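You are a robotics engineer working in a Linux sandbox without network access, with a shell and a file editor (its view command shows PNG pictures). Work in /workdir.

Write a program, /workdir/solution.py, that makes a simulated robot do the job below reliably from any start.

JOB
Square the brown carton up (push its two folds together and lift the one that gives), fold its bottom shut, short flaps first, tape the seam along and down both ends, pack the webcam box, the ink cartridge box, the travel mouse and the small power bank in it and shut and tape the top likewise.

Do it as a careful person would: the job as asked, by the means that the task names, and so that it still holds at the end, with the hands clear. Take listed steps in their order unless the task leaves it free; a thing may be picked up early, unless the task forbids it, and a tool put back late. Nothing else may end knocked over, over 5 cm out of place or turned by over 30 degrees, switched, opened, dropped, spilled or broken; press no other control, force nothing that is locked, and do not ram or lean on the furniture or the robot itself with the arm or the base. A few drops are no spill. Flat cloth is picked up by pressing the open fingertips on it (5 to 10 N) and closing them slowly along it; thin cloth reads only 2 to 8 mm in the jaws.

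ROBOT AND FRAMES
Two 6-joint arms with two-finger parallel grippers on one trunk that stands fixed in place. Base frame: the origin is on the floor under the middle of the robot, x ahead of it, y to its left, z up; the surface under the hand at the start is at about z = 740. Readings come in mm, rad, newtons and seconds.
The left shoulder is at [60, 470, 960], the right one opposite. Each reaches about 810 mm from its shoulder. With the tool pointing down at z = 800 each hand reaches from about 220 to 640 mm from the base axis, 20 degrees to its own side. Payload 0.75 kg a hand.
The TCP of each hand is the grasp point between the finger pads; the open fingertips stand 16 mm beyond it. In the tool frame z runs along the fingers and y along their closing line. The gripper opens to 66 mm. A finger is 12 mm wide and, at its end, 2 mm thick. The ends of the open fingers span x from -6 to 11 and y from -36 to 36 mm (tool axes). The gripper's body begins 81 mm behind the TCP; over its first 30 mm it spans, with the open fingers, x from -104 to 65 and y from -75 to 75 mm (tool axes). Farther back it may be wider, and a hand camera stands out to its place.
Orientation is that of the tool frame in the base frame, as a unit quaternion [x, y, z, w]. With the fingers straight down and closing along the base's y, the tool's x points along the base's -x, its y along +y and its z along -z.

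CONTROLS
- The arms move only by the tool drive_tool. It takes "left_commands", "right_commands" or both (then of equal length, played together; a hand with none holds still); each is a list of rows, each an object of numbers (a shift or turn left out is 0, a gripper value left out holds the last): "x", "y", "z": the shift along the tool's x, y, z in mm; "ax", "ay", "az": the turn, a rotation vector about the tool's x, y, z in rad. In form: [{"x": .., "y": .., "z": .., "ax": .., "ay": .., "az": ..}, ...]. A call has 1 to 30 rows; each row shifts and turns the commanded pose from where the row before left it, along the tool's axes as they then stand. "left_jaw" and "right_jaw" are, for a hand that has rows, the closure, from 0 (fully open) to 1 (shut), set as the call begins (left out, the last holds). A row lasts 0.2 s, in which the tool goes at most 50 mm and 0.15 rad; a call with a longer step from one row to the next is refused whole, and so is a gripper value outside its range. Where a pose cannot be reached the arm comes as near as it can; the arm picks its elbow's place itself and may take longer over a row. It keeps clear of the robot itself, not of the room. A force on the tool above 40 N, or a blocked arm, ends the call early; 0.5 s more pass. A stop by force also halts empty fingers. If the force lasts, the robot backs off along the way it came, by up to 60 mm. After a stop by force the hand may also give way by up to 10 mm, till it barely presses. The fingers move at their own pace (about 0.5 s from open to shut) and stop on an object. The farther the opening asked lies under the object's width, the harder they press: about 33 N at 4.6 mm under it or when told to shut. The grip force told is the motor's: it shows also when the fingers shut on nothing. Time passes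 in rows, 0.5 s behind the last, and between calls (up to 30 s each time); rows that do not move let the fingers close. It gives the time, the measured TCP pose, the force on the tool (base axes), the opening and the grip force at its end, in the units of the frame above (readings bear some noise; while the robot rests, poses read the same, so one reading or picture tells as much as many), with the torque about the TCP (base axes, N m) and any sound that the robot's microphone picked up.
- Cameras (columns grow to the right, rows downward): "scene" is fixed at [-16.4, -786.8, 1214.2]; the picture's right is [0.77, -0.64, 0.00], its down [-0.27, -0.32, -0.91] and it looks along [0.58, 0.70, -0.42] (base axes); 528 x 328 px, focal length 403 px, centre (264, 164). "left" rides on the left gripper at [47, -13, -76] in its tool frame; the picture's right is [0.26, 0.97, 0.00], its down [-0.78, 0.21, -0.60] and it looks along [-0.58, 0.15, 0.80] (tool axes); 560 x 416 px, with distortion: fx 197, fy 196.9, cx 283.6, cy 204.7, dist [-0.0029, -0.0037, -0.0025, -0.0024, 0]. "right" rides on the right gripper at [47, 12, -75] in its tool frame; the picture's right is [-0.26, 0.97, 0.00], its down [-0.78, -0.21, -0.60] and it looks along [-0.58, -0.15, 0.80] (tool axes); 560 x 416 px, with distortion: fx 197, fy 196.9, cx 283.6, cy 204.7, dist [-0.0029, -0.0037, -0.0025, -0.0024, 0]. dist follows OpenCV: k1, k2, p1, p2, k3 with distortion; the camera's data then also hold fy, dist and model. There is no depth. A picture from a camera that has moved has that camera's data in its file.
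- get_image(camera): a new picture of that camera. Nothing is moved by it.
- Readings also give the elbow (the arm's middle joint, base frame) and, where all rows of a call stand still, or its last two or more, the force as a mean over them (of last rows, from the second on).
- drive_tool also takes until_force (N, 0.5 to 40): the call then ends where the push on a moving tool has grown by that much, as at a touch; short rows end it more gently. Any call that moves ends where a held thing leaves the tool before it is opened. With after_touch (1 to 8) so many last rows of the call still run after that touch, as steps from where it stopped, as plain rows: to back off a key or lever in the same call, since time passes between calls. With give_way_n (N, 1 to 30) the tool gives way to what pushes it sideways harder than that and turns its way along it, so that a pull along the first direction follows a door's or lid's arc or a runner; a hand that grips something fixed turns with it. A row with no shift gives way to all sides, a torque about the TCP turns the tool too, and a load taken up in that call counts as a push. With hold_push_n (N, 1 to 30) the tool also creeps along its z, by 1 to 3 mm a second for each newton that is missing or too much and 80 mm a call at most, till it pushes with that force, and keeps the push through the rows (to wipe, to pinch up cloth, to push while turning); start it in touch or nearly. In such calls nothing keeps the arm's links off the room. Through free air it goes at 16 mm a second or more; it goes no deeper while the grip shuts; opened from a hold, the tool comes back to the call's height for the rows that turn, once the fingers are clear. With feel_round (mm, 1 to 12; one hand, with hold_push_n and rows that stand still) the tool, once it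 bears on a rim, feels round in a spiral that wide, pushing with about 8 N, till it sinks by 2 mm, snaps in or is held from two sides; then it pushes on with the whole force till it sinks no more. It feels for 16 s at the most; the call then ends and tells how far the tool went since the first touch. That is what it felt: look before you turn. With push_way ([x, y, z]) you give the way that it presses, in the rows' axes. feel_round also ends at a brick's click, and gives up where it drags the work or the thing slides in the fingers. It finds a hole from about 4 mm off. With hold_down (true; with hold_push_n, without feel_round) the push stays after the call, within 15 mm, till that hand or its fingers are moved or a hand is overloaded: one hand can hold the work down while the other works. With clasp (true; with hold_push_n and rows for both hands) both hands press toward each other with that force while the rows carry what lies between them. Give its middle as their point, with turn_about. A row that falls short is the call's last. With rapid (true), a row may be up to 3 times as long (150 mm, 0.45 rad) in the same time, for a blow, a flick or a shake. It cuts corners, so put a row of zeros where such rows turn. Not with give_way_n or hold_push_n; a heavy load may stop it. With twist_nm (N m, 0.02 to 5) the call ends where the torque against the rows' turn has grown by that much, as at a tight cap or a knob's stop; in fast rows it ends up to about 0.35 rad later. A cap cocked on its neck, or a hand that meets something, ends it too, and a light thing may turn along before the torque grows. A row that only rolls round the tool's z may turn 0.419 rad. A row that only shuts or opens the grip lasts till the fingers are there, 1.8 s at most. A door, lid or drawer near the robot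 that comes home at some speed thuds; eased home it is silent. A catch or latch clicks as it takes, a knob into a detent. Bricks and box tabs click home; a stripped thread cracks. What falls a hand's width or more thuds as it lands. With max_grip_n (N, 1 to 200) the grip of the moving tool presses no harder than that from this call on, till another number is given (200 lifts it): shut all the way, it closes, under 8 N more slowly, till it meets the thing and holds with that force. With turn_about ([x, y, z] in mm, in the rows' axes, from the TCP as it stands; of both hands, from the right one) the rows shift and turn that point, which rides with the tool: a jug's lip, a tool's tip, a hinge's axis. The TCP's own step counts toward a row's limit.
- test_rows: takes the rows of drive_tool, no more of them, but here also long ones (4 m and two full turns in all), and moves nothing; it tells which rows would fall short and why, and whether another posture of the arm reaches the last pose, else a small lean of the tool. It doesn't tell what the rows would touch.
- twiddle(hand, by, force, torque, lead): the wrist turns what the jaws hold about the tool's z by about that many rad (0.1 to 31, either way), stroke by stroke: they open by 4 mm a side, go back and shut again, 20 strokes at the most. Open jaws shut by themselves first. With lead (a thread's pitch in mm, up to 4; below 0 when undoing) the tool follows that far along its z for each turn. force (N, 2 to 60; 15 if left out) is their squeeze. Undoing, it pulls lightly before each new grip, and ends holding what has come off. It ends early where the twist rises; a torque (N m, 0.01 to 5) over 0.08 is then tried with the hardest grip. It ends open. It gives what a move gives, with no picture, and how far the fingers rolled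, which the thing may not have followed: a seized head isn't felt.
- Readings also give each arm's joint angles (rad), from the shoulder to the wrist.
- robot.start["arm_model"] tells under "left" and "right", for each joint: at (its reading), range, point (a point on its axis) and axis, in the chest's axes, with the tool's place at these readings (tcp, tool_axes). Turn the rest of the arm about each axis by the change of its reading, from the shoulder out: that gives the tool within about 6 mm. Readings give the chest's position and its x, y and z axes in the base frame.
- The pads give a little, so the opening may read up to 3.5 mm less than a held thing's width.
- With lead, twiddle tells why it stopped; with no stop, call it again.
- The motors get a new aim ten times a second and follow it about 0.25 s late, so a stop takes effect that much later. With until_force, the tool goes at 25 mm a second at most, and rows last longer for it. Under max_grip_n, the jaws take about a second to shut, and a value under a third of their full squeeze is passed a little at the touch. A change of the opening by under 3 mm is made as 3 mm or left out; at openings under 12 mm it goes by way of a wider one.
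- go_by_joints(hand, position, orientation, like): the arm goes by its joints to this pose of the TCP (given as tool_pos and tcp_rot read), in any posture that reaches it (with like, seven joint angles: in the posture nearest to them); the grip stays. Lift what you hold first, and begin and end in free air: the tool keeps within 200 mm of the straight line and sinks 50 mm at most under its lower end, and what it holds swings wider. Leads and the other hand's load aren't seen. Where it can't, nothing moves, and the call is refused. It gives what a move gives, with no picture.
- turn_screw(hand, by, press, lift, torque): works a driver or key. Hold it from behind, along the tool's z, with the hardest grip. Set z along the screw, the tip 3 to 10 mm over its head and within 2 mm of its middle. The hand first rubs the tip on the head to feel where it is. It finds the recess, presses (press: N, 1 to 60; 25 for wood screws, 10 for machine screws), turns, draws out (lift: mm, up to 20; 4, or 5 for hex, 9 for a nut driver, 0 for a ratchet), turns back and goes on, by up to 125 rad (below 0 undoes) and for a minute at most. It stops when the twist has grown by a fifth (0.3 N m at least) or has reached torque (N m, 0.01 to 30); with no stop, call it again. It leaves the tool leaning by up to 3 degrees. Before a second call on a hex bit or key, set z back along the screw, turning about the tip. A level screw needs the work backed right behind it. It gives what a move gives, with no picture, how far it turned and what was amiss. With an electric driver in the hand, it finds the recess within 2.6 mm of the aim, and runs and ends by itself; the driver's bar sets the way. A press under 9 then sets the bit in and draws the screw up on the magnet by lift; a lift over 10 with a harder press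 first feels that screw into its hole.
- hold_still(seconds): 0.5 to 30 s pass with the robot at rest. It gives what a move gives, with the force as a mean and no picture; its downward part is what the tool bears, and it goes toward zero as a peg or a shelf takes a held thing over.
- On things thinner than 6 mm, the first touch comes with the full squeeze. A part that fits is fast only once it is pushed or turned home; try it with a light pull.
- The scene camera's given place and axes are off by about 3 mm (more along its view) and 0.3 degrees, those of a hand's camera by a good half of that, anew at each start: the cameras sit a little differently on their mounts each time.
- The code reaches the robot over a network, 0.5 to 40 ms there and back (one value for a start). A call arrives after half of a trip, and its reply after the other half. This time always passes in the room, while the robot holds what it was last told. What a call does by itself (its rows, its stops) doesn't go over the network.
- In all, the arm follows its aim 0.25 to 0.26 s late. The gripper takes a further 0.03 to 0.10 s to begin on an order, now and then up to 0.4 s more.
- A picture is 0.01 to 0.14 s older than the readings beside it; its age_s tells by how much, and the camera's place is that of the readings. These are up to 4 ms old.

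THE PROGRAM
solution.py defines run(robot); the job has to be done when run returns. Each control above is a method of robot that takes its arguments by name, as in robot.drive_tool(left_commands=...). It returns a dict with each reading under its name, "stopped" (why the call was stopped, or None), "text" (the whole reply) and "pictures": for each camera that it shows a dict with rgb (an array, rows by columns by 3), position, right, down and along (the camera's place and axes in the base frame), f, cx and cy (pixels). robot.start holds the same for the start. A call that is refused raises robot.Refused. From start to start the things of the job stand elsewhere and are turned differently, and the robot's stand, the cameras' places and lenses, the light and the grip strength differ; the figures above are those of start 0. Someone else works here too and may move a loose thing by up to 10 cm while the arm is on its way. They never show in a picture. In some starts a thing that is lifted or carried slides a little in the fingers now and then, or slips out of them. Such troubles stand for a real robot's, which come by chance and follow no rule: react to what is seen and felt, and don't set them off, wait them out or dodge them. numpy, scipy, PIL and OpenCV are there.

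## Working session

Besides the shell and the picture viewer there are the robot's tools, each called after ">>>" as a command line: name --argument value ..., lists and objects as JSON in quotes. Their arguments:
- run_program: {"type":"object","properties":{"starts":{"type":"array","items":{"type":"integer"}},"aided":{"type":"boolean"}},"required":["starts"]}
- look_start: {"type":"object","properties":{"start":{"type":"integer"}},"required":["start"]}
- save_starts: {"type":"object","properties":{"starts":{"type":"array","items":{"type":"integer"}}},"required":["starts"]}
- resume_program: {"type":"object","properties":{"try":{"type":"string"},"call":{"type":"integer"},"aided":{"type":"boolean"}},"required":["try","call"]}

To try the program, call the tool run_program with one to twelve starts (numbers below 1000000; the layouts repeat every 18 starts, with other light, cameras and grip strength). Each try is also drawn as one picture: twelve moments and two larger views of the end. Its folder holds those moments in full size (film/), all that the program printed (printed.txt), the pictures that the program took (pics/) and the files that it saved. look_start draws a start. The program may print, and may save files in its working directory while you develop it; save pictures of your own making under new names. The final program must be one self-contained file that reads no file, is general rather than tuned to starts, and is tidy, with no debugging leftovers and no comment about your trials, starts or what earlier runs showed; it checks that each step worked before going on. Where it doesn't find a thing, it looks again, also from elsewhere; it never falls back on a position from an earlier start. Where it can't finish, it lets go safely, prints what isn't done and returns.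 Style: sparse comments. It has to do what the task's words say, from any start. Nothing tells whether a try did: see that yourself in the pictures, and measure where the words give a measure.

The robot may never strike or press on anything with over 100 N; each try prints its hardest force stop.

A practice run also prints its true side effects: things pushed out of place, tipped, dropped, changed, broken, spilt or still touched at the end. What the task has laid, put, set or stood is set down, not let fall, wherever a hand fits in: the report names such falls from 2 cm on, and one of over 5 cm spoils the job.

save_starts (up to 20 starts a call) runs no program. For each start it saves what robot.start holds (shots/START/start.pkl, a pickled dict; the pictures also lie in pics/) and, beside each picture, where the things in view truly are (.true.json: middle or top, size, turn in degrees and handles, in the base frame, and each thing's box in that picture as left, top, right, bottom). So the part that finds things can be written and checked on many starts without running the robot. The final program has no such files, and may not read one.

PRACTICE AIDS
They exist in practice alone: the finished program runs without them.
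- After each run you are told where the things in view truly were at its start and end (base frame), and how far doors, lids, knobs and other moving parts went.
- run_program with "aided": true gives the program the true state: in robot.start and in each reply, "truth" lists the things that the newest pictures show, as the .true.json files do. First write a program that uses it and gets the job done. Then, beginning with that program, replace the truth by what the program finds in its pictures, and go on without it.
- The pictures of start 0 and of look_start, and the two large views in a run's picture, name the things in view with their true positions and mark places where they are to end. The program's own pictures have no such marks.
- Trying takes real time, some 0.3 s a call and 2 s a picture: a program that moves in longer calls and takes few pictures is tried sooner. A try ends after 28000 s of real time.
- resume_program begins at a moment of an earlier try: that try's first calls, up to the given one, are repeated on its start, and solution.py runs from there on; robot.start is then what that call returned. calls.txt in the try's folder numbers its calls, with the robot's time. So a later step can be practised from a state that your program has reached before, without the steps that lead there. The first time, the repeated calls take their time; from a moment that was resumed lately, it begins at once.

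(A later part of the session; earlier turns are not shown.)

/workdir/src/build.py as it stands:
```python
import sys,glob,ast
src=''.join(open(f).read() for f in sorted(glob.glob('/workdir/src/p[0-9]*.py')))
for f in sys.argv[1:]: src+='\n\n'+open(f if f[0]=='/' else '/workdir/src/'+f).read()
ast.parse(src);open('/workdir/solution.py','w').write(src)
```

```bash
cd /workdir; sed -n 296,398p src/p5_steps.py; cat src/p2_body.py
```

```text
        body, flat = self.body, self.carton

        def finger(overlap, height):
            return on(flat.spot + (268 - overlap) * toward(flat.yaw) + height * EZ, tool(flat.yaw + 190, lean),
                      BACK_OF_TIP)

        self.travel(left=moved(self.stop_finger(30), 75 * EZ), right=finger(-12, 65), left_jaw=1, right_jaw=1)
        body.settle(*HANDS)
        body.go(left=self.stop_finger(30), right=finger(-12, -4), step=15, rest=1)
        for overlap in (26, 34, 42, 52):
            body.go(right=[finger(overlap - 8, 0), finger(overlap - 3, 18), finger(overlap, 33)], step=8, rest=3)
            views = body.look(*CAMERAS)
            self.carton = max((flat.sheared(shear) for shear in range(2, 40, 3)), key=lambda c: c.evidence(views, 3))
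            if self.carton.shear > 7:
                return True
            body.go(right=[finger(-5, 30), finger(-10, -4)], step=15)
        body.lift(70, *HANDS)
        self.carton = flat
        return False

    def raise_walls(self):
        """Leads the fold up its arc, then bends the walls past square so that they spring back to it."""
        body, yaw = self.body, self.carton.yaw
        along = toward(yaw)

        def finger(angle, push, down=0):
            wall = cos(angle) * along + sin(angle) * EZ
            point = self.carton.spot + 110 * along + 3 * EZ + (150 - down) * wall
            return on(point - push * unit(220 * along + 150 * wall), tool(yaw + 190, 33), FRONT_OF_TIP)

        def presser(angle, height):
            point = self.carton.spot + (30 + 150 * cos(angle)) * along + (6 + 150 * sin(angle) + height) * EZ
            return on(point, tool(yaw, 25, -90))

        for angle, push, lean in ((20, 28, 30), (35, 26, 33), (50, 24, 38), (65, 22, 44), (78, 20, 48), (90, 18, 50)):
            if angle > self.carton.shear:
                body.go(left=self.stop_finger(lean, 6), right=finger(angle, push), step=8, rest=1)
        body.go(right=finger(92, 12, 10), step=8, rest=1)
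        aside = self.carton.spot - 180 * along
        body.go(left=[on(aside + 40 * EZ, tool(yaw, 45, -90)), on(aside - 20 * along + 200 * EZ, tool(yaw, 30, -90))])
        if self.see_shear(body.look(*CAMERAS), range(2, 100, 7)) < 60:
            raise Setback('the walls have not risen')
        body.go(left=[presser(92, 30), presser(94, -26)], step=14, rest=1)
        body.go(right=finger(87, -60, -40), step=15)
        for angle in (105, 120, 138):
            body.go(left=presser(angle, -24 + 0.35 * (angle - 105)), step=10, rest=1)
        body.wait(1.5)
        body.go(left=[presser(angle, -14) for angle in (120, 105, 90)], step=7, rest=1)
        body.go(left=presser(90, 70))

    def square_up(self):
        for lean in (33, 28, 38, 33, 30, 36):
            if self.see_shear(self.watch(*HANDS), range(2, 115, 7)) > 76:
                return
            if self.carton.shear < 12:
                self.carton = self.carton.sheared(2)
                self.drag(vec(max(380, self.station[0] - 10), -20, TABLE))
                if not self.pop(lean):
                    continue
            self.raise_walls()
        raise Setback('the carton does not open')

    def stand(self, end):
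        """Pinches the topmost flap at one end of the lying carton and sets the carton on its other end."""
        body, lying = self.body, self.carton
        along, outward = lying.pose[1][:, 0], end * lying.pose[1][:, 2]
        hinge = lying.pose[0] + 77 * sin(lying.shear) * EZ + 75 * cos(lying.shear) * along + 50.5 * outward
        standing = Carton.standing(self.station + 15 * end * EY, WORK_YAW, taped=end > 0)
        foot = standing.pose[0][2] - TABLE

        def pinch(bend, lean, back=0):
            flap = cos(bend) * outward + sin(bend) * EZ
            fingers = sin(lean) * along - cos(lean) * flap
            return hinge + 50 * flap - back * fingers, frame(fingers, np.cross(along, fingers))

        def carried(share, lift=25, back=0):
            turn = rot(EZ, share ** 1.3 * wrap(WORK_YAW - lying.yaw)) @ rot(np.cross(outward, EZ), 90 * share)
            centre = lying.pose[0] + share * (standing.pose[0] - lying.pose[0]) - 30 * sin(180 * share) * EX
            centre[2] = TABLE + 77 * cos(90 * share) + foot * sin(90 * share) + lift
            position, rotation = pinch(20 - 18 * share, 22 + 10 * share, back)
            return centre + turn @ (position - lying.pose[0]), turn @ rotation

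        self.travel(left=pinch(20, 22, 70), left_jaw=0)
        body.settle('left')
        body.go(left=pinch(20, 22), step=18, rest=1)
        body.grip('left', 0)
        body.go(left=[carried(share) for share in (0.15, 0.3, 0.45, 0.6, 0.8, 1)], step=22, rest=2)
        body.settle('left', within=6)
        body.go(left=carried(1, -2), step=8, rest=1)
        body.grip('left', 40)
        body.go(left=carried(1, 0, 90), step=20)
        self.carton = standing

    def tip_over(self):
        """Squeezes the standing carton between the hands and lays it on its long wall."""
        body, start = self.body, self.carton
        goal = self.station + 15 * EX

        def poses(spot, yaw, angle, gap=0, force=0, height=150, lift=0):
            away = toward(yaw - 90)
            normal, up = cos(angle) * away - sin(angle) * EZ, sin(angle) * away + cos(angle) * EZ
            point = spot + (76.5 - 1.5 * min(angle, 60)) * away + height * up + lift * EZ
            left, right = point - (153 + gap) * normal - 8 * up, point + gap * normal


# ---------------------------------------------------------------- moving

class Body:
    """Drives the arms to true poses and takes pictures."""

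    SAG = vec(0, 0, 5)

    def __init__(self, robot):
        self.robot = robot
        self.reply = robot.start
        self.arms = {hand: Arm(hand) for hand in HANDS}
        self.scene_mount = np.zeros(6)
        self.gains = {camera: np.ones(3) for camera in HANDS + ('scene',)}
        self.aim = {hand: self.reading(hand) for hand in HANDS}
        self.goal = dict(self.aim)
        self.bias = {hand: (np.zeros(3), np.zeros(3)) for hand in HANDS}
        self.load = {hand: np.zeros((0, 3)) for hand in HANDS}
        self.obstacles = []
        self.heard = ''

    def reading(self, hand):
        return vec(*self.reply[hand + '_tool_pos']), Rotation.from_quat(self.reply[hand + '_tcp_rot']).as_matrix()

    def joints(self, hand):
        return np.degrees(self.reply[hand + '_joint angles'])[[0, 1, 3, 4, 5, 6]]

    def opening(self, hand):
        return self.reply[hand + '_opening']

    def pose(self, hand):
        arm = self.arms[hand]
        return arm.carry(self.reading(hand), self.joints(hand), arm.offsets)

    def command_for(self, hand, pose):
        arm = self.arms[hand]
        position, rotation = arm.carry(pose, arm.solve(pose), -arm.offsets)
        return position + self.bias[hand][0], rot(self.bias[hand][1]) @ rotation

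    def play(self, tracks, rest=0, **options):
        """Sends the hands along lists of commanded poses, one row for each."""
        rows = {}
        for hand, track in tracks.items():
            steps = [np.r_[a[1].T @ (b[0] - a[0]), np.radians(a[1].T @ turn_between(a[1], b[1]))]
                     for a, b in zip([self.aim[hand]] + track, track)] + [np.zeros(6)] * rest
            rows[hand] = [dict(zip(('x', 'y', 'z', 'ax', 'ay', 'az'), map(float, step))) for step in steps]
        for first in range(0, max(map(len, rows.values())), 30):
            self.reply = self.robot.drive_tool(**{hand + '_commands': rows[hand][first:first + 30] for hand in rows},
                                               **options)
            self.heard += ' '.join(line for line in self.reply['text'].splitlines() if 'heard' in line)
            if self.reply['stopped'] or 'out of reach' in self.reply['text']:
                for hand in tracks:
                    self.aim[hand], self.goal[hand] = self.reading(hand), self.pose(hand)
                raise Setback(self.reply['stopped'] or 'a pose was out of reach')
        for hand, track in tracks.items():
            self.aim[hand] = track[-1] if track else self.aim[hand]

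    def go(self, step=30, rest=0, **ways):
        """Moves hands along straight lines through poses; further arguments go to the drive."""
        paths = {hand: ways.pop(hand) for hand in HANDS if hand in ways}
        paths = {hand: path if isinstance(path, list) else [path] for hand, path in paths.items()}
        tracks = {hand: [self.aim[hand]] for hand in paths}
        for poses in zip(*paths.values()):
            legs = {hand: (tracks[hand][-1], self.command_for(hand, pose)) for hand, pose in zip(paths, poses)}
            count = max(max(norm(b[0] - a[0]) / step, norm(turn_between(a[1], b[1])) / 7) for a, b in legs.values())
            done = 0
            while done < 0.9999:
                share = min(1 / np.ceil(count + 1e-6), 1 - done)
                for _ in range(4):
                    ahead = {hand: blend(*legs[hand], done + share) for hand in legs}
                    swing = max(np.abs(wrap(self.arms[hand].solve(ahead[hand])
                                            - self.arms[hand].solve(tracks[hand][-1]))).max() for hand in legs)
                    if swing < 11:
                        break
                    share /= 2
                else:
                    share *= 2
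                done += share
                for hand in legs:
                    tracks[hand].append(ahead[hand])
        self.play({hand: track[1:] for hand, track in tracks.items()}, rest, **ways)
        self.goal.update({hand: path[-1] for hand, path in paths.items()})

    def settle(self, *hands, within=2.5):
        """Takes up what the soft joints leave of the way."""
        for _ in range(2):
            off = []
            for hand in hands:
                (position, rotation), goal = self.pose(hand), self.goal[hand]
                if within < norm(goal[0] - position) < 45:
                    shift, turn = self.bias[hand]
                    self.bias[hand] = shift + goal[0] - position, turn + turn_between(rotation, goal[1])
                    off.append(hand)
            if off:
                self.go(rest=1, **{hand: self.goal[hand] for hand in off})

    def lift(self, height, *hands):
        self.go(step=25, **{hand: moved(self.pose(hand), height * EZ) for hand in hands})

    def clearance(self, hand, pose):
        points = placed(np.r_[HAND_POINTS, self.load[hand]], pose)
        return min(points[:, 2].min() - TABLE - 55, room(points, self.obstacles))

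    def swing(self, hand, pose):
        """A way by the joints, arched as far as it takes to keep clear."""
        arm = self.arms[hand]
        start, end = arm.solve(self.aim[hand]), arm.solve(self.command_for(hand, pose))
        if not arm.allows(end):
            raise Setback('a pose is out of reach')
        shares = np.linspace(0, 1, 25)[:, None]
        needed = min(35, *(self.clearance(hand, arm.pose(q)) - 2 for q in (start, end)))
        best = None
        for arch in (0, 6, 12, 20, 30):
            way = start + shares * (end - start) - arch * np.sin(np.pi * shares) ** 0.7 * vec(0, 1, 0, 0, 0, 0)
            gap = min(self.clearance(hand, arm.pose(q)) for q in way)
            if best is None or gap > best[0]:
                best = gap, way
            if gap >= needed:
                break
        return best[1]

    def travel(self, step=38, rest=2, **ways):
        """Takes hands through free air to poses."""
        poses = {hand: ways.pop(hand) for hand in HANDS if hand in ways}
        routes, count = {}, 1
        for hand, pose in poses.items():
            self.bias[hand] = self.SAG, np.zeros(3)
            way = self.swing(hand, pose)
            stops = [self.arms[hand].pose(q) for q in way]
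            costs = np.cumsum([0] + [max(norm(b[0] - a[0]) / step, norm(turn_between(a[1], b[1])) / 7.5,
                                         np.abs(change).max() / 10, 1e-6)
                                     for a, b, change in zip(stops, stops[1:], np.diff(way, axis=0))])
            routes[hand] = way, costs / costs[-1]
            count = max(count, int(costs[-1]) + 2)
        shares = np.linspace(0, 1, count + 1)[1:]
        self.play({hand: [self.arms[hand].pose(vec(*(np.interp(share, costs, joint) for joint in way.T)))
                          for share in shares] for hand, (way, costs) in routes.items()}, rest, **ways)
        self.goal.update(poses)

    def grip(self, hand, width, force=200):
        self.play({hand: []}, 6 if width == 0 else 3, max_grip_n=force, **{hand + '_jaw': 1 - width / 66})

    def wait(self, seconds):
        self.reply = self.robot.hold_still(seconds=seconds)

    def look(self, *cameras):
        return [View(self, camera, self.robot.get_image(camera=camera)['pictures'][camera]) for camera in cameras]
```

```bash
cd /workdir; cat src/p1_geometry.py; cat src/p6_job.py; cat src/dev.py; cat src/mk.py
```

```text
"""Makes up a flat carton, tapes its bottom, packs four things into it and tapes its top."""
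from dataclasses import dataclass, replace
from itertools import combinations, product

import cv2
import numpy as np
from scipy.spatial import ConvexHull
from scipy.spatial.transform import Rotation

EX, EY, EZ = np.eye(3)
HANDS = ('left', 'right')
TABLE = 740.0


class Setback(Exception):
    """A step went wrong and may be tried again."""


class GiveUp(Exception):
    """The job cannot go on."""


# ---------------------------------------------------------------- geometry
# Lengths are mm and angles degrees. A pose is a pair (position, rotation matrix).

def vec(*values):
    return np.array(values, float)


def norm(v):
    return float(np.linalg.norm(v))


def unit(v):
    return v / (np.linalg.norm(v, axis=-1, keepdims=True) + 1e-12)


def sin(angle):
    return np.sin(np.radians(angle))


def cos(angle):
    return np.cos(np.radians(angle))


def wrap(angle, period=360):
    return (angle + period / 2) % period - period / 2


def heading(v):
    return float(np.degrees(np.arctan2(v[1], v[0])))


def toward(azimuth):
    return vec(cos(azimuth), sin(azimuth), 0)


def rot(axis, angle=1.0):
    return cv2.Rodrigues(np.radians(np.asarray(axis, float) * angle))[0]


def turn_between(a, b):
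    return np.degrees(Rotation.from_matrix(b @ a.T).as_rotvec())


def blend(a, b, share):
    return a[0] + share * (b[0] - a[0]), rot(turn_between(a[1], b[1]), share) @ a[1]


def moved(pose, shift):
    return pose[0] + shift, pose[1]


def placed(points, pose):
    return pose[0] + points @ pose[1].T


def joined(outer, inner):
    return placed(inner[0], outer), outer[1] @ inner[1]


def inverse(pose):
    return -pose[0] @ pose[1], pose[1].T


def frame(z, y):
    z = unit(z)
    y = unit(y - z * (y @ z))
    return np.c_[np.cross(y, z), y, z]


def tool(azimuth, lean=0, roll=0):
    """Fingers leaning from straight down toward the azimuth."""
    return rot(EZ, azimuth) @ rot(EY, 180 - lean) @ rot(EZ, roll)


TIP, FRONT_OF_TIP, BACK_OF_TIP = (3, 0, 16), (-4, 0, 16), (9, 0, 16)


def on(point, rotation, spot=TIP):
    """The pose that brings a spot of the tool to the point."""
    return point - rotation @ vec(*spot), rotation


def corners(xs, ys, zs):
    return np.array(list(product(xs, ys, zs)), float)


def hand_parts(opening):
    """The gripper as convex lumps in the tool frame."""
    gap = opening / 2
    fingers = [np.r_[corners((-4, 10), (gap, gap + 2), (16,)), corners((-26, 26), (gap, gap + 26), (-43, -72))]
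               * (1, side, 1) for side in (1, -1)]
    return fingers + [corners((-30, 30), (-75, 75), (-72, -98)), corners((40, 62), (-22, 22), (-72, -95)),
                      corners((-118, -70), (-21, 21), (-100, -143)), corners((-35, 35), (-35, 35), (-98, -220))]


HAND_POINTS = vec(*(a + share * (b - a) for part in hand_parts(66) for a, b in combinations(part, 2)
                    for share in (0, 0.33, 0.67, 1)))


def room(points, blocks):
    """How far the points keep from blocks, each a pose and half sizes."""
    return min([(np.abs(placed(points, inverse(pose))) - half).max(axis=1).min() for pose, half in blocks] + [999])


class Arm:
    LOW = vec(-172, -100, 30, -172, 4, -172)
    HIGH = vec(172, 68, 170, 172, 124, 172)
    STIFFNESS = vec(66, 280, 280, 70, 200, 10)
    UPPER, LOWER, HAND, CRANK = 305.9, 300.0, 200.0, 11.23

    def __init__(self, name):
        self.side = 1 if name == 'left' else -1
        self.shoulder = vec(60, 470 * self.side, 960)
        self.offsets = np.zeros(6)
        self.mount = np.zeros(6)

    def chain(self, q):
        """Joint axes, points on them and the tool's pose."""
        upper = rot(EZ, -self.side * q[0])
        lower = upper @ rot(EY, q[1] + q[2])
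        rolled = lower @ rot(EZ, -self.side * q[3])
        hand = rolled @ rot(EY, q[4]) @ rot(EZ, -self.side * q[5])
        elbow = self.shoulder + self.UPPER * upper @ rot(EY, q[1] + self.CRANK)[:, 2]
        wrist = elbow + self.LOWER * lower[:, 2]
        axes = [-self.side * EZ, upper[:, 1], upper[:, 1], -self.side * lower[:, 2], rolled[:, 1],
                -self.side * hand[:, 2]]
        points = [self.shoulder, self.shoulder, elbow, wrist, wrist, wrist]
        return np.array(axes), np.array(points), (wrist + self.HAND * hand[:, 2], hand)

    def pose(self, q):
        return self.chain(q)[2]

    def stretch(self, pose):
        return norm(pose[0] - self.HAND * pose[1][:, 2] - self.shoulder)

    def solve(self, pose):
        wrist = pose[0] - self.HAND * pose[1][:, 2] - self.shoulder
        bend = np.arccos(np.clip((wrist @ wrist - self.UPPER ** 2 - self.LOWER ** 2)
                                 / (2 * self.UPPER * self.LOWER), -1, 1))
        slope = (np.arctan2(norm(wrist[:2]), wrist[2])
                 - np.arctan2(self.LOWER * np.sin(bend), self.UPPER + self.LOWER * np.cos(bend)))
        slope, bend = np.degrees([slope, bend])
        m = (rot(EZ, heading(wrist)) @ rot(EY, slope + bend)).T @ pose[1]
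        return vec(-self.side * heading(wrist), slope - self.CRANK, bend + self.CRANK,
                   -self.side * heading(m[:, 2]), np.degrees(np.arccos(np.clip(m[2, 2], -1, 1))),
                   -self.side * heading((-m[2, 0], m[2, 1])))

    def allows(self, q):
        return bool((q > self.LOW).all() and (q < self.HIGH).all())

    def ease(self, pose):
        """Above zero where the arm holds the pose well clear of its limits."""
        q = self.solve(pose)
        return min(575 - self.stretch(pose), 3 * (64 - q[1]), 2 * (160 - q[2]), 2 * (160 - abs(q[3])), 3 * (q[4] - 15),
                   2 * (162 - abs(q[5])))

    def radial(self, point):
        return heading(point - self.shoulder)

    def touching(self, point):
        """Shut fingers on a point, as upright as the reach lets them be."""
        return max((on(point, tool(self.radial(point), lean), BACK_OF_TIP) for lean in range(15, 51, 5)),
                   key=lambda pose: min(15, self.ease(pose)))

    def gaze(self, target, distance, lean, azimuth=None):
        """The pose in which the hand's camera sees the target past the fingers."""
        azimuth = self.radial(target) if azimuth is None else azimuth
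        return on(target - distance * tool(azimuth, lean + 7)[:, 2], tool(azimuth, lean), (47, -13 * self.side, -76))

    def carry(self, pose, q, change):
        """Where something fixed to the tool gets to when the joints change."""
        before, after = self.pose(q), self.pose(q + change)
        turn = after[1] @ before[1].T
        return after[0] + turn @ (pose[0] - before[0]), turn @ pose[1]

    def bearing(self, pose, force, point):
        """The command under which the soft arm, held at the pose, pushes on the point with the force."""
        q = self.solve(pose)
        axes, points, _ = self.chain(q)
        torques = np.cross(axes, point - points) @ force / 1000
        return self.carry(pose, q, np.degrees(torques / self.STIFFNESS))


class Job(Handling, Shaping, Closing, Taping):

    def __init__(self, robot):
        super().__init__(robot)
        self.packed, self.held = set(), None

    def steps(self):
        return [('survey', self.survey), ('clear', self.clear_table), ('square', self.square_up),
                ('stand', lambda: self.stand(-1)), ('close', self.close_empty), ('seal', self.seal),
                ('tip', self.tip_over), ('stand2', lambda: self.stand(1)), ('pack', self.pack),
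                ('close2', self.close_packed), ('seal2', self.seal)]


import pickle, time, zlib, base64, traceback, io
class Pk(pickle.Pickler):
    def persistent_id(s,o): return (type(o).__name__,o.__dict__) if type(o).__name__ in('Arm','Carton','Item') else None
class Unpk(pickle.Unpickler):
    def persistent_load(s,p): o=object.__new__(globals()[p[0]]);o.__dict__.update(p[1]);return o
def dumps(o): f=io.BytesIO();Pk(f).dump(o);return f.getvalue()
def loads(b): return Unpk(io.BytesIO(b)).load()
np.set_printoptions(precision=1, suppress=True, linewidth=220)
def log(*a):
    with open('log.txt','a') as f: print(*a,file=f)
class Spy:
    def __init__(s,r,n=0): s.r=r;s.start=r.start;s.n=s.n0=n;s.T={};s.shots=[];s.last={k:v for k,v in r.start.items() if k not in('pictures','truth')};s.note(r.start)
    def note(s,r):
        for t in r.get('truth') or []: s.T[t['name'].replace('brown carton ','')]=dict(t,n=s.n)
    def fresh(s): return {k:v for k,v in s.T.items() if v['n']>s.n0}
    def __getattr__(s,k):
        def call(**kw):
            s.n+=1;r=getattr(s.r,k)(**kw)
            if k=='get_image':
                s.note(r);p=dict(r['pictures'][kw['camera']]);del p['rgb']
                s.shots.append(dict(n=s.n,n0=s.n0,camera=kw['camera'],pic=p,reply=s.last,T=s.fresh(),tag=TAG[0]))
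            else:
                s.n0=s.n;s.last={k:v for k,v in r.items() if k not in('pictures','truth')}
                ex=[l for l in r['text'].split('\n') if 'stopped in' in l or 'out of reach' in l or 'heard' in l or 'left the' in l]
                if ex or r['stopped']: log('   !!',s.n,r['clock'],r['stopped'],[e[:120] for e in ex])
            return r
        return call
TAG=['']
def true_carton(T,guess):
    sh=T.get('right wall',T.get('left wall',{'now':guess.shear}))['now'];s=75*cos(sh);h=75*sin(sh)
    M={'front':(-s,h+1.5,50.5),'back':(s,-h-1.5,50.5),'left':(-111.5,0,47),'right':(111.5,0,47)};P=[];Q=[];A=[]
    for n,m in M.items():
        for e,k in(('top',1),('bottom',-1)):
            t=T.get('%s %s flap'%(n,e))
            if t: P.append(vec(*m)*(1,1,k));Q.append(t['pivot']);A.append(t['now'])
    if len(P)<3: return None
    P=np.array(P);Q=np.array(Q);R=Rotation.align_vectors(Q-Q.mean(0),P-P.mean(0))[0].as_matrix();C=Q.mean(0)-R@P.mean(0)
    S=max((np.diag(vec(*d)) for d in((1,1,1),(-1,-1,1),(1,-1,-1),(-1,1,-1))),key=lambda S:np.trace(guess.pose[1].T@R@S))
    up,lo=list(guess.upper),list(guess.lower)
    for p,a in zip(P@S,A):
        i=(0 if p[0]<0 else 1) if abs(p[0])>100 else (2 if p[1]>0 else 3)
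        (up if p[2]>0 else lo)[i]=a
    return Carton((C,R@S),sh if S[2,2]>0 else 180-sh,tuple(up),tuple(lo))
def show(c): return 'none' if c is None else '%s yaw %.1f tilt %.0f sh %.0f up %s lo %s'%(c.pose[0],c.yaw,min(np.degrees(np.arccos(np.clip(np.abs(c.pose[1][2]),0,1)))),c.shear,np.round(c.upper).astype(int).tolist(),np.round(c.lower).astype(int).tolist())
def true_roller(T,hand):
    g=T.get('blue tape gun')
    if not g: return None
    h=vec(*g['handles'][0]);d=unit(vec(*g['centre'])-h);v0=-hand[1][:,1]
    p=unit(v0-d*(v0@d));k=np.arctan2(17.5,95.25);u=d*np.cos(k)-p*np.sin(k);v=p*np.cos(k)+d*np.sin(k)
    return h,np.c_[u,v,np.cross(u,v)]
_fit=fit;QUAL=[0]
def fit(*a,**k):
    r=_fit(*a,**k);QUAL[0]=r[1];return r
class Dev(Job):
    OVERRIDE=False;depth=0
    def say(s,*a): r=s.body.robot;log('  %d %.0fs'%(r.n,r.last['clock']),*a)
    def mark(s,what,**k):
        r=s.body.robot;s.marks.append(dict(n=r.n,n0=r.n0,what=what,tag=TAG[0],carton=s.carton,**k))
    def checked(s,what,f,views,*a,**k):
        if s.depth: return f(views,*a,**k)
        s.depth=1;err=None;t=time.process_time();s.mark(what,args=a,kw=k)
        try: out=f(views,*a,**k)
        except Setback as e: err=e
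        finally: s.depth=0
        c=s.carton;tr=true_carton(s.body.robot.fresh(),c)
        s.say(what,'q %.2f cpu %.1f'%(QUAL[0],time.process_time()-t),err or '',show(c))
        if tr:
            d=c.pose[0]-tr.pose[0];dy=wrap(c.yaw-tr.yaw);fl=max([abs(c.upper[i]-tr.upper[i]) for i in a[0]]) if what=='flaps' else 0
            bad=err or norm(d[:2])>10 or abs(dy)>4 or fl>10 or (what=='shear' and abs(c.shear-tr.shear)>6)
            log('        %s err'%('BAD' if bad else '   '),d,'%.1f'%dy,'true',show(tr))
            if bad and s.OVERRIDE and norm(turn_between(tr.pose[1],rot(EZ,tr.yaw-c.yaw)@c.pose[1]))<12:
                s.carton=replace(tr,pose=(tr.pose[0],rot(EZ,tr.yaw-c.yaw)@c.pose[1]),upper=tr.upper if what=='flaps' else c.upper,lower=c.lower)
                return {'locate':s.carton,'shear':tr.shear}.get(what) or min(tr.upper[i] for i in a[0])
        if err: raise err
        return out
    def locate(s,*a,**k): return s.checked('locate',super().locate,*a,**k)
    def see_shear(s,*a,**k): return s.checked('shear',super().see_shear,*a,**k)
    def see_flaps(s,*a,**k): return s.checked('flaps',super().see_flaps,*a,**k)
    def peek(s,what):
        s.body.robot.get_image(camera='scene');s.say(what,'true',show(true_carton(s.body.robot.fresh(),s.carton)),'F',s.body.reply['left_force'],s.body.reply['right_force'])
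    def see_item(s,name,views,reach):
        s.mark('item',item=s.items[name],reach=reach);t=time.process_time();it=super().see_item(name,views,reach);tr=s.body.robot.fresh().get(name)
        s.say('item',name[:6],reach,'cpu %.1f'%(time.process_time()-t),it and (it.pose[0][:2].round().tolist(),round(heading(it.pose[1][:,0]))),
              tr and it and ('err',(it.pose[0]-tr['centre'])[:2].round().tolist(),round(wrap(heading(it.pose[1][:,0])-tr['yaw']-90*(tr['size'][0]<tr['size'][1]),180)),tr['tilt']) or tr and tr['centre'])
        return it
    def still_there(s,item,views):
        s.mark('still',item=item);ok=super().still_there(item,views);tr=s.body.robot.fresh().get(item.name)
        s.say('still',ok,'q %.2f'%QUAL[0],tr and (item.pose[0]-tr['centre'])[:2]);return ok
    def see_in_hand(s,name,views,held):
        s.mark('inhand',item=s.items[name],held=held);return super().see_in_hand(name,views,held)
    def gunerr(s):
        h=s.body.pose('right');g=true_roller(s.body.robot.fresh(),h)
        if g:
            c=true_carton(s.body.robot.fresh(),s.carton) or s.carton;X,Y,_=c.pose[1].T;u=g[1][:,0];t=joined(inverse(h),g)
            log('        true roller',placed(placed(ROLLER,g),inverse(c.pose))-50.5*EZ,'est',s.roller(),'lean %.0f side %.0f'%(np.degrees(np.arctan2(u@X,-u[2])),np.degrees(np.arcsin(u@Y))),
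                'swing %.0f'%(placed(ROLLER,s.held)-placed(ROLLER,t))[1],'piv %.0f/%.0f'%tuple(np.degrees(np.arctan2(p[1][2,0],p[1][0,0])) for p in(s.held,t)),'op %.0f'%s.body.opening('right'),'box',(c.pose[0]-s.carton.pose[0])[:2],round(c.yaw-s.carton.yaw,1))
            return t
    def see_gun_in_hand(s,views,pivots):
        s.mark('gun',held=s.held,pivots=pivots);err=None
        try: super().see_gun_in_hand(views,pivots)
        except Setback as e: err=e
        s.say('gun in hand q %.2f'%QUAL[0],err or '');t=s.gunerr()
        if err: raise err
    def roll(s,*a,**k):
        super().roll(*a,**k)
        if PEEK: s.body.look('left','scene');s.mark('roll',held=s.held);s.say('roll',a[-1]);s.gunerr()
PEEK=True
def devrun(robot,resume=None,first=None,last=None,override=False):
    st=loads(zlib.decompress(base64.b64decode(resume))) if resume and robot.start['clock']>1 else None
    r=Spy(robot,st['n'] if st else 0);j=Dev(r);j.OVERRIDE=override;j.marks=[];b=j.body
    if st:
        j.__dict__.update(st['job']);b.__dict__.update(st['body']);j.left,j.right=b.arms.values();first=first or st['next']
        if first=='seal': j.carton=replace(j.carton,shear=90)
    else: first=None
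    names=[n for n,_ in j.steps()];t=time.time()
    def dump():
        open('data.pkl','wb').write(dumps(dict(shots=r.shots,T=r.T,start=r.last,marks=j.marks,gains=b.gains,cal=[(a.offsets,a.mount) for a in b.arms.values()]+[b.scene_mount])))
    try:
        for n,f in j.steps()[names.index(first or names[0]):]:
            TAG[0]=n;log('==',n,'call',r.n,'clock',r.last['clock'],'real %.0f'%(time.time()-t))
            open('ck_%s.txt'%n,'wb').write(base64.b64encode(zlib.compress(dumps(dict(n=r.n,next=n,job={k:v for k,v in j.__dict__.items() if k not in('body','left','right','marks','plan','OVERRIDE')},body={k:v for k,v in b.__dict__.items() if k not in('robot','reply')})))))
            if n==last: break
            f();dump()
    except Exception:
        log('FAILED',TAG[0],traceback.format_exc()[-700:])
        try: j.body.look(*CAMERAS);log('   true',show(true_carton(r.fresh(),j.carton)))
        except Exception: pass
    log('end call',r.n,'clock',r.last['clock'],'real %.0f'%(time.time()-t));dump()
"""python src/mk.py [run-glob step] [last=STEP] [ov] [x=extra.py]"""
import sys,glob,subprocess
a=[x for x in sys.argv[1:] if '=' not in x and x!='ov'];k=dict(x.split('=') for x in sys.argv[1:] if '=' in x)
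ck=open(glob.glob('/workdir/runs/%s*/ck_%s.txt'%tuple(a))[0]).read() if a else None
open('/workdir/src/e.py','w').write('def run(robot):\n    devrun(robot,%r,%r,%r,%r)\n'%(ck,k.get('first'),k.get('last'),'ov' in sys.argv))
subprocess.run([sys.executable,'/workdir/src/build.py','dev.py']+([k['x']] if 'x' in k else [])+['e.py'],check=True)
if a:
    import re;print([l for l in open(glob.glob('/workdir/runs/%s*/log.txt'%a[0])[0]) if l.startswith('== '+a[1]+' ')])
```

```bash
cd /workdir; for s in 0 8 3; do echo "#### $s"; cut -c1-200 runs/061_start$s/log.txt | grep -v '^  File\|^    \~\|^    [a-z]' ; done
```

```text
#### 0
== survey call 0 clock 0.0 real 0
== clear call 29 clock 29.8 real 105
  35 64s item small  140 cpu 0.1 ([440.0, 145.0], 83) ('err', [-2.0, 7.0], 1, 0)
  39 72s still True q 0.77 [-1.9  6.9]
  50 94s item small  140 cpu 0.1 ([432.0, 301.0], -90) ('err', [-2.0, 6.0], 1, 0)
  52 97s item travel 140 cpu 0.0 ([427.0, -23.0], 95) ('err', [-1.0, 8.0], 3, 0)
  56 102s still True q 0.76 [-0.6  8. ]
  67 121s item travel 140 cpu 0.1 ([527.0, 296.0], -91) ('err', [-3.0, 6.0], 2, 0)
  69 124s item webcam 140 cpu 0.1 ([571.0, 43.0], 45) ('err', [-0.0, 8.0], 0, 0)
  76 134s item webcam 140 cpu 0.1 ([489.0, 110.0], 46) ('err', [0.0, 6.0], 2, 0)
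  80 140s still True q 0.77 [0.4 6. ]
  91 161s item webcam 140 cpu 0.1 ([336.0, 300.0], -90) ('err', [-2.0, 5.0], 1, 0)
== square call 91 clock 161.4 real 265
  95 165s shear q 0.50 cpu 1.1  [ 434.6 -282.3  746.3] yaw -88.7 tilt 0 sh 2 up [0, 0, 0, 0] lo [0, 0, 0, 0]
            err [ 1.2  4.3 -0.2] -0.0 true [ 433.4 -286.6  746.5] yaw -88.7 tilt 1 sh 2 up [0, 0, 0, 0] lo [0, 0, 0, 0]
  103 179s locate q 0.52 cpu 0.7  [ 385.1 -104.5  746.3] yaw -87.9 tilt 0 sh 2 up [0, 0, 0, 0] lo [0, 0, 0, 0]
            err [1.2 4.5 0.3] -0.2 true [ 383.9 -109.   746. ] yaw -87.7 tilt 1 sh 2 up [0, 0, 0, 0] lo [0, 0, 0, 0]
  121 203s shear q 0.52 cpu 1.4  [392.5 -23.6 818.7] yaw -89.2 tilt 0 sh 89 up [0, 0, 0, 0] lo [0, 0, 0, 0]
            err [ 1.7 -0.4  0.2] 0.4 true [390.8 -23.1 818.5] yaw -89.6 tilt 0 sh 89 up [0, 0, 0, 0] lo [0, 0, 0, 0]
  133 227s shear q 0.48 cpu 1.2  [392.  -54.4 818.5] yaw -89.4 tilt 0 sh 86 up [0, 0, 0, 0] lo [0, 0, 0, 0]
            err [0.9 2.1 0. ] -0.1 true [391.1 -56.4 818.5] yaw -89.4 tilt 0 sh 87 up [0, 0, 0, 0] lo [0, 0, 0, 0]
== stand call 133 clock 226.9 real 385
== close call 141 clock 245.9 real 410
  145 248s shear q 0.46 cpu 1.1  [393.5 -66.3 866.5] yaw -31.9 tilt 0 sh 96 up [0, 0, 0, 0] lo [0, 0, 0, 0]
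            err [1.2 3.8 0.1] -0.3 true [392.3 -70.1 866.4] yaw -31.6 tilt 0 sh 98 up [0, 0, -1, 0] lo [0, 0, 0, 1]
  145 248s flaps q 0.46 cpu 1.4  [393.9 -66.6 866.5] yaw -31.7 tilt 0 sh 96 up [-1, -1, 0, 0] lo [0, 0, 0, 0]
            err [1.6 3.5 0.1] -0.1 true [392.3 -70.1 866.4] yaw -31.6 tilt 0 sh 98 up [0, 0, -1, 0] lo [0, 0, 0, 1]
  158 273s shear q 0.42 cpu 1.1  [396.4 -68.1 866.5] yaw -33.3 tilt 0 sh 93 up [90, 90, 0, 0] lo [0, 0, 0, 0]
            err [3.2 1.9 0. ] 0.2 true [393.2 -70.  866.5] yaw -33.5 tilt 0 sh 93 up [96, 97, -1, -1] lo [0, 0, 1, 0]
  158 273s flaps q 0.45 cpu 1.4  [396.8 -67.9 866.5] yaw -33.4 tilt 0 sh 93 up [99, 104, 0, 0] lo [0, 0, 0, 0]
            err [3.6 2.1 0. ] 0.1 true [393.2 -70.  866.5] yaw -33.5 tilt 0 sh 93 up [96, 97, -1, -1] lo [0, 0, 1, 0]
  178 302s flaps q 0.59 cpu 1.9  [404.7 -63.3 866.5] yaw -39.0 tilt 0 sh 90 up [90, 90, 56, 89] lo [0, 0, 0, 0]
            err [3.5 4.2 0.4] 0.8 true [401.2 -67.5 866.1] yaw -39.8 tilt 0 sh 90 up [90, 90, 53, 90] lo [0, 0, 0, 8]
  186 314s flaps q 0.72 cpu 1.6  [401.9 -68.7 866.5] yaw -41.8 tilt 0 sh 90 up [90, 90, 92, 90] lo [0, 0, 0, 0]
            err [2.9 2.7 0.1] 0.2 true [399.  -71.4 866.4] yaw -42.0 tilt 0 sh 90 up [90, 90, 89, 89] lo [0, 0, 0, 7]
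== seal call 186 clock 313.9 real 525
  208 353s locate q 0.77 cpu 0.5  [403.4 -68.  866.5] yaw -41.3 tilt 0 sh 90 up [90, 90, 92, 90] lo [0, 0, 0, 0]
            err [ 3.3  2.5 -0. ] 0.6 true [400.1 -70.5 866.5] yaw -41.9 tilt 0 sh 90 up [90, 90, 89, 89] lo [0, 0, 0, 6]
  208 353s gun in hand q 0.64 
        true roller [129.3 -11.3  51.1] est [124.3 -21.   51.4] lean 3 side -1 swing 4 piv 45/47 op 22 box [-3.3 -2.5] -0.6
  213 356s gun in hand q 0.61 
        true roller [99.9  5.3 39.9] est [93.5 -1.1 40.8] lean 1 side 1 swing 5 piv 45/46 op 22 box [-3.2 -2.5] -0.5
   !! 217 360.7 None ['heard: rip']
  219 361s roll (98, 12, 0, (0, -14))
        true roller [101.2   7.1  12. ] est [99.9  8.4 11.5] lean 1 side 2 swing 1 piv 45/43 op 22 box [-2.9 -2.5] -0.4
   !! 220 362.9 None ['heard: rip']
  222 363s roll (20, 12, 0, (0, -14))
        true roller [35.5 -1.6 11.5] est [34.   2.8 11.8] lean 2 side 1 swing 2 piv 45/43 op 22 box [-2.9 -2.5] -0.4
   !! 223 365.0 None ['heard: snap']
  228 369s flaps q 0.66 cpu 1.6  [402.2 -61.8 866.5] yaw -41.2 tilt 0 sh 90 up [90, 90, 90, 90] lo [0, 0, 0, 0]
            err [ 3.2  4.3 -0.1] 0.7 true [399.  -66.1 866.6] yaw -41.9 tilt 0 sh 90 up [90, 90, 90, 90] lo [0, 0, 1, 2]
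  238 382s roll (124, -55, 0, (-8, 0))
        true roller [126.4  39.5 -61.7] est [ 89.5   5.2 -60.1] lean 7 side 1 swing 15 piv 45/47 op 22 box [-22.   16.2] -12.8
  241 384s roll (124, 5, 0, (-8, 0))
        true roller [127.   33.9 -10.8] est [87.2 -1.8 -8.2] lean 7 side 0 swing 16 piv 45/47 op 22 box [-22.1  16.6] -13.2
  244 387s roll (106, 34, -2)
        true roller [149.2  41.7  30.1] est [114.4   2.1  32.7] lean 3 side 1 swing 12 piv 45/46 op 22 box [-22.1  16.6] -13.2
  247 389s roll (102, 12, -2, (0, -15))
        true roller [148.2  31.  -25.9] est [110.   -8.7 -22.9] lean 3 side 0 swing 13 piv 45/47 op 22 box [-22.1  16.6] -13.2
  250 391s roll (35, 12, -2, (0, -15))
        true roller [128.3  26.  -25.7] est [ 84.8  -7.8 -22.9] lean 6 side 0 swing 16 piv 45/46 op 22 box [-23.6  18.1] -13.6
  253 393s roll (-35, 12, -2, (0, -15))
        true roller [133.   24.9 -26.6] est [ -3.4  -5.6 -24.7] lean 6 side -0 swing 12 piv 45/42 op 21 box [-23.8 116.9] -51.5
  256 395s roll (-100, 12, -2, (0, -15))
        true roller [132.7 -15.6 -20.2] est [-81.1   0.7 -16.7] lean 4 side 2 swing 10 piv 45/42 op 21 box [ 22.9 143. ] -81.5
  259 396s roll (np.float64(-121.86631542340814), 12, 0, (0, -15))
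        true roller [133.3 -38.  -21.8] est [-105.6   -0.5  -18.7] lean 5 side 4 swing 9 piv 45/42 op 21 box [ 26.2 143.7] -83.3
   !! 260 400.2 None ['right hand out of reach, approached as far as the arm can: row 17 (row 17: the arm is stretched; short by 8.0 mm and 0.0']
FAILED seal ^^^^^^^^^^^^^^^^^^^^^^^^^^^^^^^^^^^^^
<run_path>.Setback: a pose was out of reach

   true [430.4  82.5 866.5] yaw -125.8 tilt 0 sh 90 up [90, 90, 90, 90] lo [0, 0, -1, 1]
end call 263 clock 400.2 real 703
#### 8
== survey call 0 clock 0.0 real 0
== clear call 29 clock 29.4 real 96
  35 64s item travel 140 cpu 0.1 ([470.0, 181.0], 29) ('err', [-4.0, -2.0], -2, 0)
  39 69s still True q 0.84 [-3.7 -1.7]
  50 90s item travel 140 cpu 0.1 ([429.0, 302.0], -90) ('err', [-3.0, -3.0], 0, 0)
  52 92s item ink ca 140 cpu 0.1 ([330.0, 171.0], 6) ('err', [-2.0, -2.0], -1, 0)
  57 98s still False q 0.15 [-96.   -3.7]
  60 103s item ink ca 140 cpu 0.2 ([441.0, 174.0], 5) ('err', [15.0, -1.0], -2, 0)
  65 109s still True q 0.60 [14.7 -0.7]
  76 130s item ink ca 140 cpu 0.1 ([334.0, 317.0], -89) ('err', [-2.0, -2.0], 0, 0)
  78 133s item small  140 cpu 0.1 ([580.0, 158.0], 75) ('err', [-3.0, -4.0], -1, 0)
  85 142s item small  140 cpu 0.1 ([533.0, 185.0], 75) ('err', [-3.0, -4.0], -1, 0)
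  89 148s still True q 0.72 [-3.3 -3.6]
  100 166s item small  140 cpu 0.1 ([541.0, 219.0], -65) ('err', [-3.0, -4.0], 0, 0)
== square call 100 clock 166.3 real 258
  104 169s shear q 0.52 cpu 1.3  [ 466.2 -138.1  746.3] yaw -62.0 tilt 0 sh 2 up [0, 0, 0, 0] lo [0, 0, 0, 0]
            err [-4.4 -3.8 -0.2] -1.1 true [ 470.6 -134.2  746.5] yaw -60.9 tilt 1 sh 2 up [0, 0, 0, 0] lo [0, 0, 0, 0]
  112 181s locate q 0.54 cpu 0.7  [ 399.2 -102.2  746.3] yaw -79.8 tilt 0 sh 2 up [0, 0, 0, 0] lo [0, 0, 0, 0]
            err [-3.1 -2.7  0.3] -0.5 true [402.2 -99.5 746. ] yaw -79.3 tilt 1 sh 2 up [0, 0, 0, 0] lo [0, 0, 0, 0]
  120 192s locate q 0.54 cpu 0.7  [389.3 -99.7 746.3] yaw -82.9 tilt 0 sh 2 up [0, 0, 0, 0] lo [0, 0, 0, 0]
            err [-3.  -2.4  0.3] -0.4 true [392.3 -97.3 746. ] yaw -82.5 tilt 1 sh 2 up [0, 0, 0, 0] lo [0, 0, 0, 0]
  128 202s locate q 0.54 cpu 0.7  [387.6 -97.4 746.3] yaw -83.9 tilt 0 sh 2 up [0, 0, 0, 0] lo [0, 0, 0, 0]
            err [-2.4 -2.2  0.3] -0.4 true [390.  -95.2 746. ] yaw -83.5 tilt 1 sh 2 up [0, 0, 0, 0] lo [0, 0, 0, 0]
  136 213s locate q 0.54 cpu 0.8  [386.5 -96.6 746.3] yaw -84.2 tilt 0 sh 2 up [0, 0, 0, 0] lo [0, 0, 0, 0]
            err [-2.8 -2.   0.3] -0.5 true [389.3 -94.6 746. ] yaw -83.7 tilt 1 sh 2 up [0, 0, 0, 0] lo [0, 0, 0, 0]
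  144 224s locate q 0.54 cpu 0.8  [385.4 -95.2 746.3] yaw -84.8 tilt 0 sh 2 up [0, 0, 0, 0] lo [0, 0, 0, 0]
            err [-3.5 -2.1  0.3] -0.7 true [388.9 -93.1 746. ] yaw -84.1 tilt 1 sh 2 up [0, 0, 0, 0] lo [0, 0, 0, 0]
FAILED square Traceback (most recent call last):
<run_path>.Setback: the flat carton does not slide to its place

   true [388.9 -93.1 746. ] yaw -84.1 tilt 1 sh 2 up [0, 0, 0, 0] lo [0, 0, 0, 0]
end call 147 clock 223.7 real 353
#### 3
== survey call 0 clock 0.0 real 0
== clear call 29 clock 28.8 real 103
  35 64s item small  140 cpu 0.1 ([368.0, 52.0], 108) ('err', [1.0, 2.0], 0, 0)
  39 68s still True q 0.69 [1.3 2.2]
  50 86s item small  140 cpu 0.8 ([401.0, 304.0], 113) ('err', [3.0, -3.0], -2, 0)
  52 89s item ink ca 140 cpu 0.1 ([497.0, 38.0], 61) ('err', [1.0, -1.0], 1, 0)
  59 99s item ink ca 140 cpu 0.1 ([455.0, 77.0], 60) ('err', [2.0, -1.0], 0, 0)
  64 106s still True q 0.79 [ 1.7 -0.8]
  76 125s item ink ca 140 cpu 0.1 ([528.0, 266.0], -63) ('err', [4.0, -2.0], 0, 0)
  78 128s item webcam 140 cpu 0.1 ([381.0, -75.0], 38) ('err', [1.0, 1.0], -1, 0)
  85 138s item webcam 140 cpu 0.1 ([339.0, -6.0], 38) ('err', [2.0, -1.0], -1, 0)
  90 145s still True q 0.71 [ 2.1 -0.7]
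  101 164s item webcam 140 cpu 0.1 ([353.0, 428.0], -65) ('err', [4.0, -0.0], -1, 0)
  103 169s item travel 140 cpu 0.0 ([546.0, -100.0], 54) ('err', [0.0, 1.0], 2, 0)
   !! 107 177.6 None ['right hand out of reach, approached as far as the arm can: row 11 (row 11: the arm would meet the other arm; short by 9.']
FAILED clear    self.draw_nearer(item)
<run_path>.Setback: a pose was out of reach

   true [ 471.3 -379.2  746.9] yaw -68.2 tilt 0 sh 2 up [0, 0, 0, 0] lo [0, 0, 0, 0]
end call 110 clock 177.6 real 286grep: warning: stray \ before ~
grep: warning: stray \ before ~
grep: warning: stray \ before ~
```

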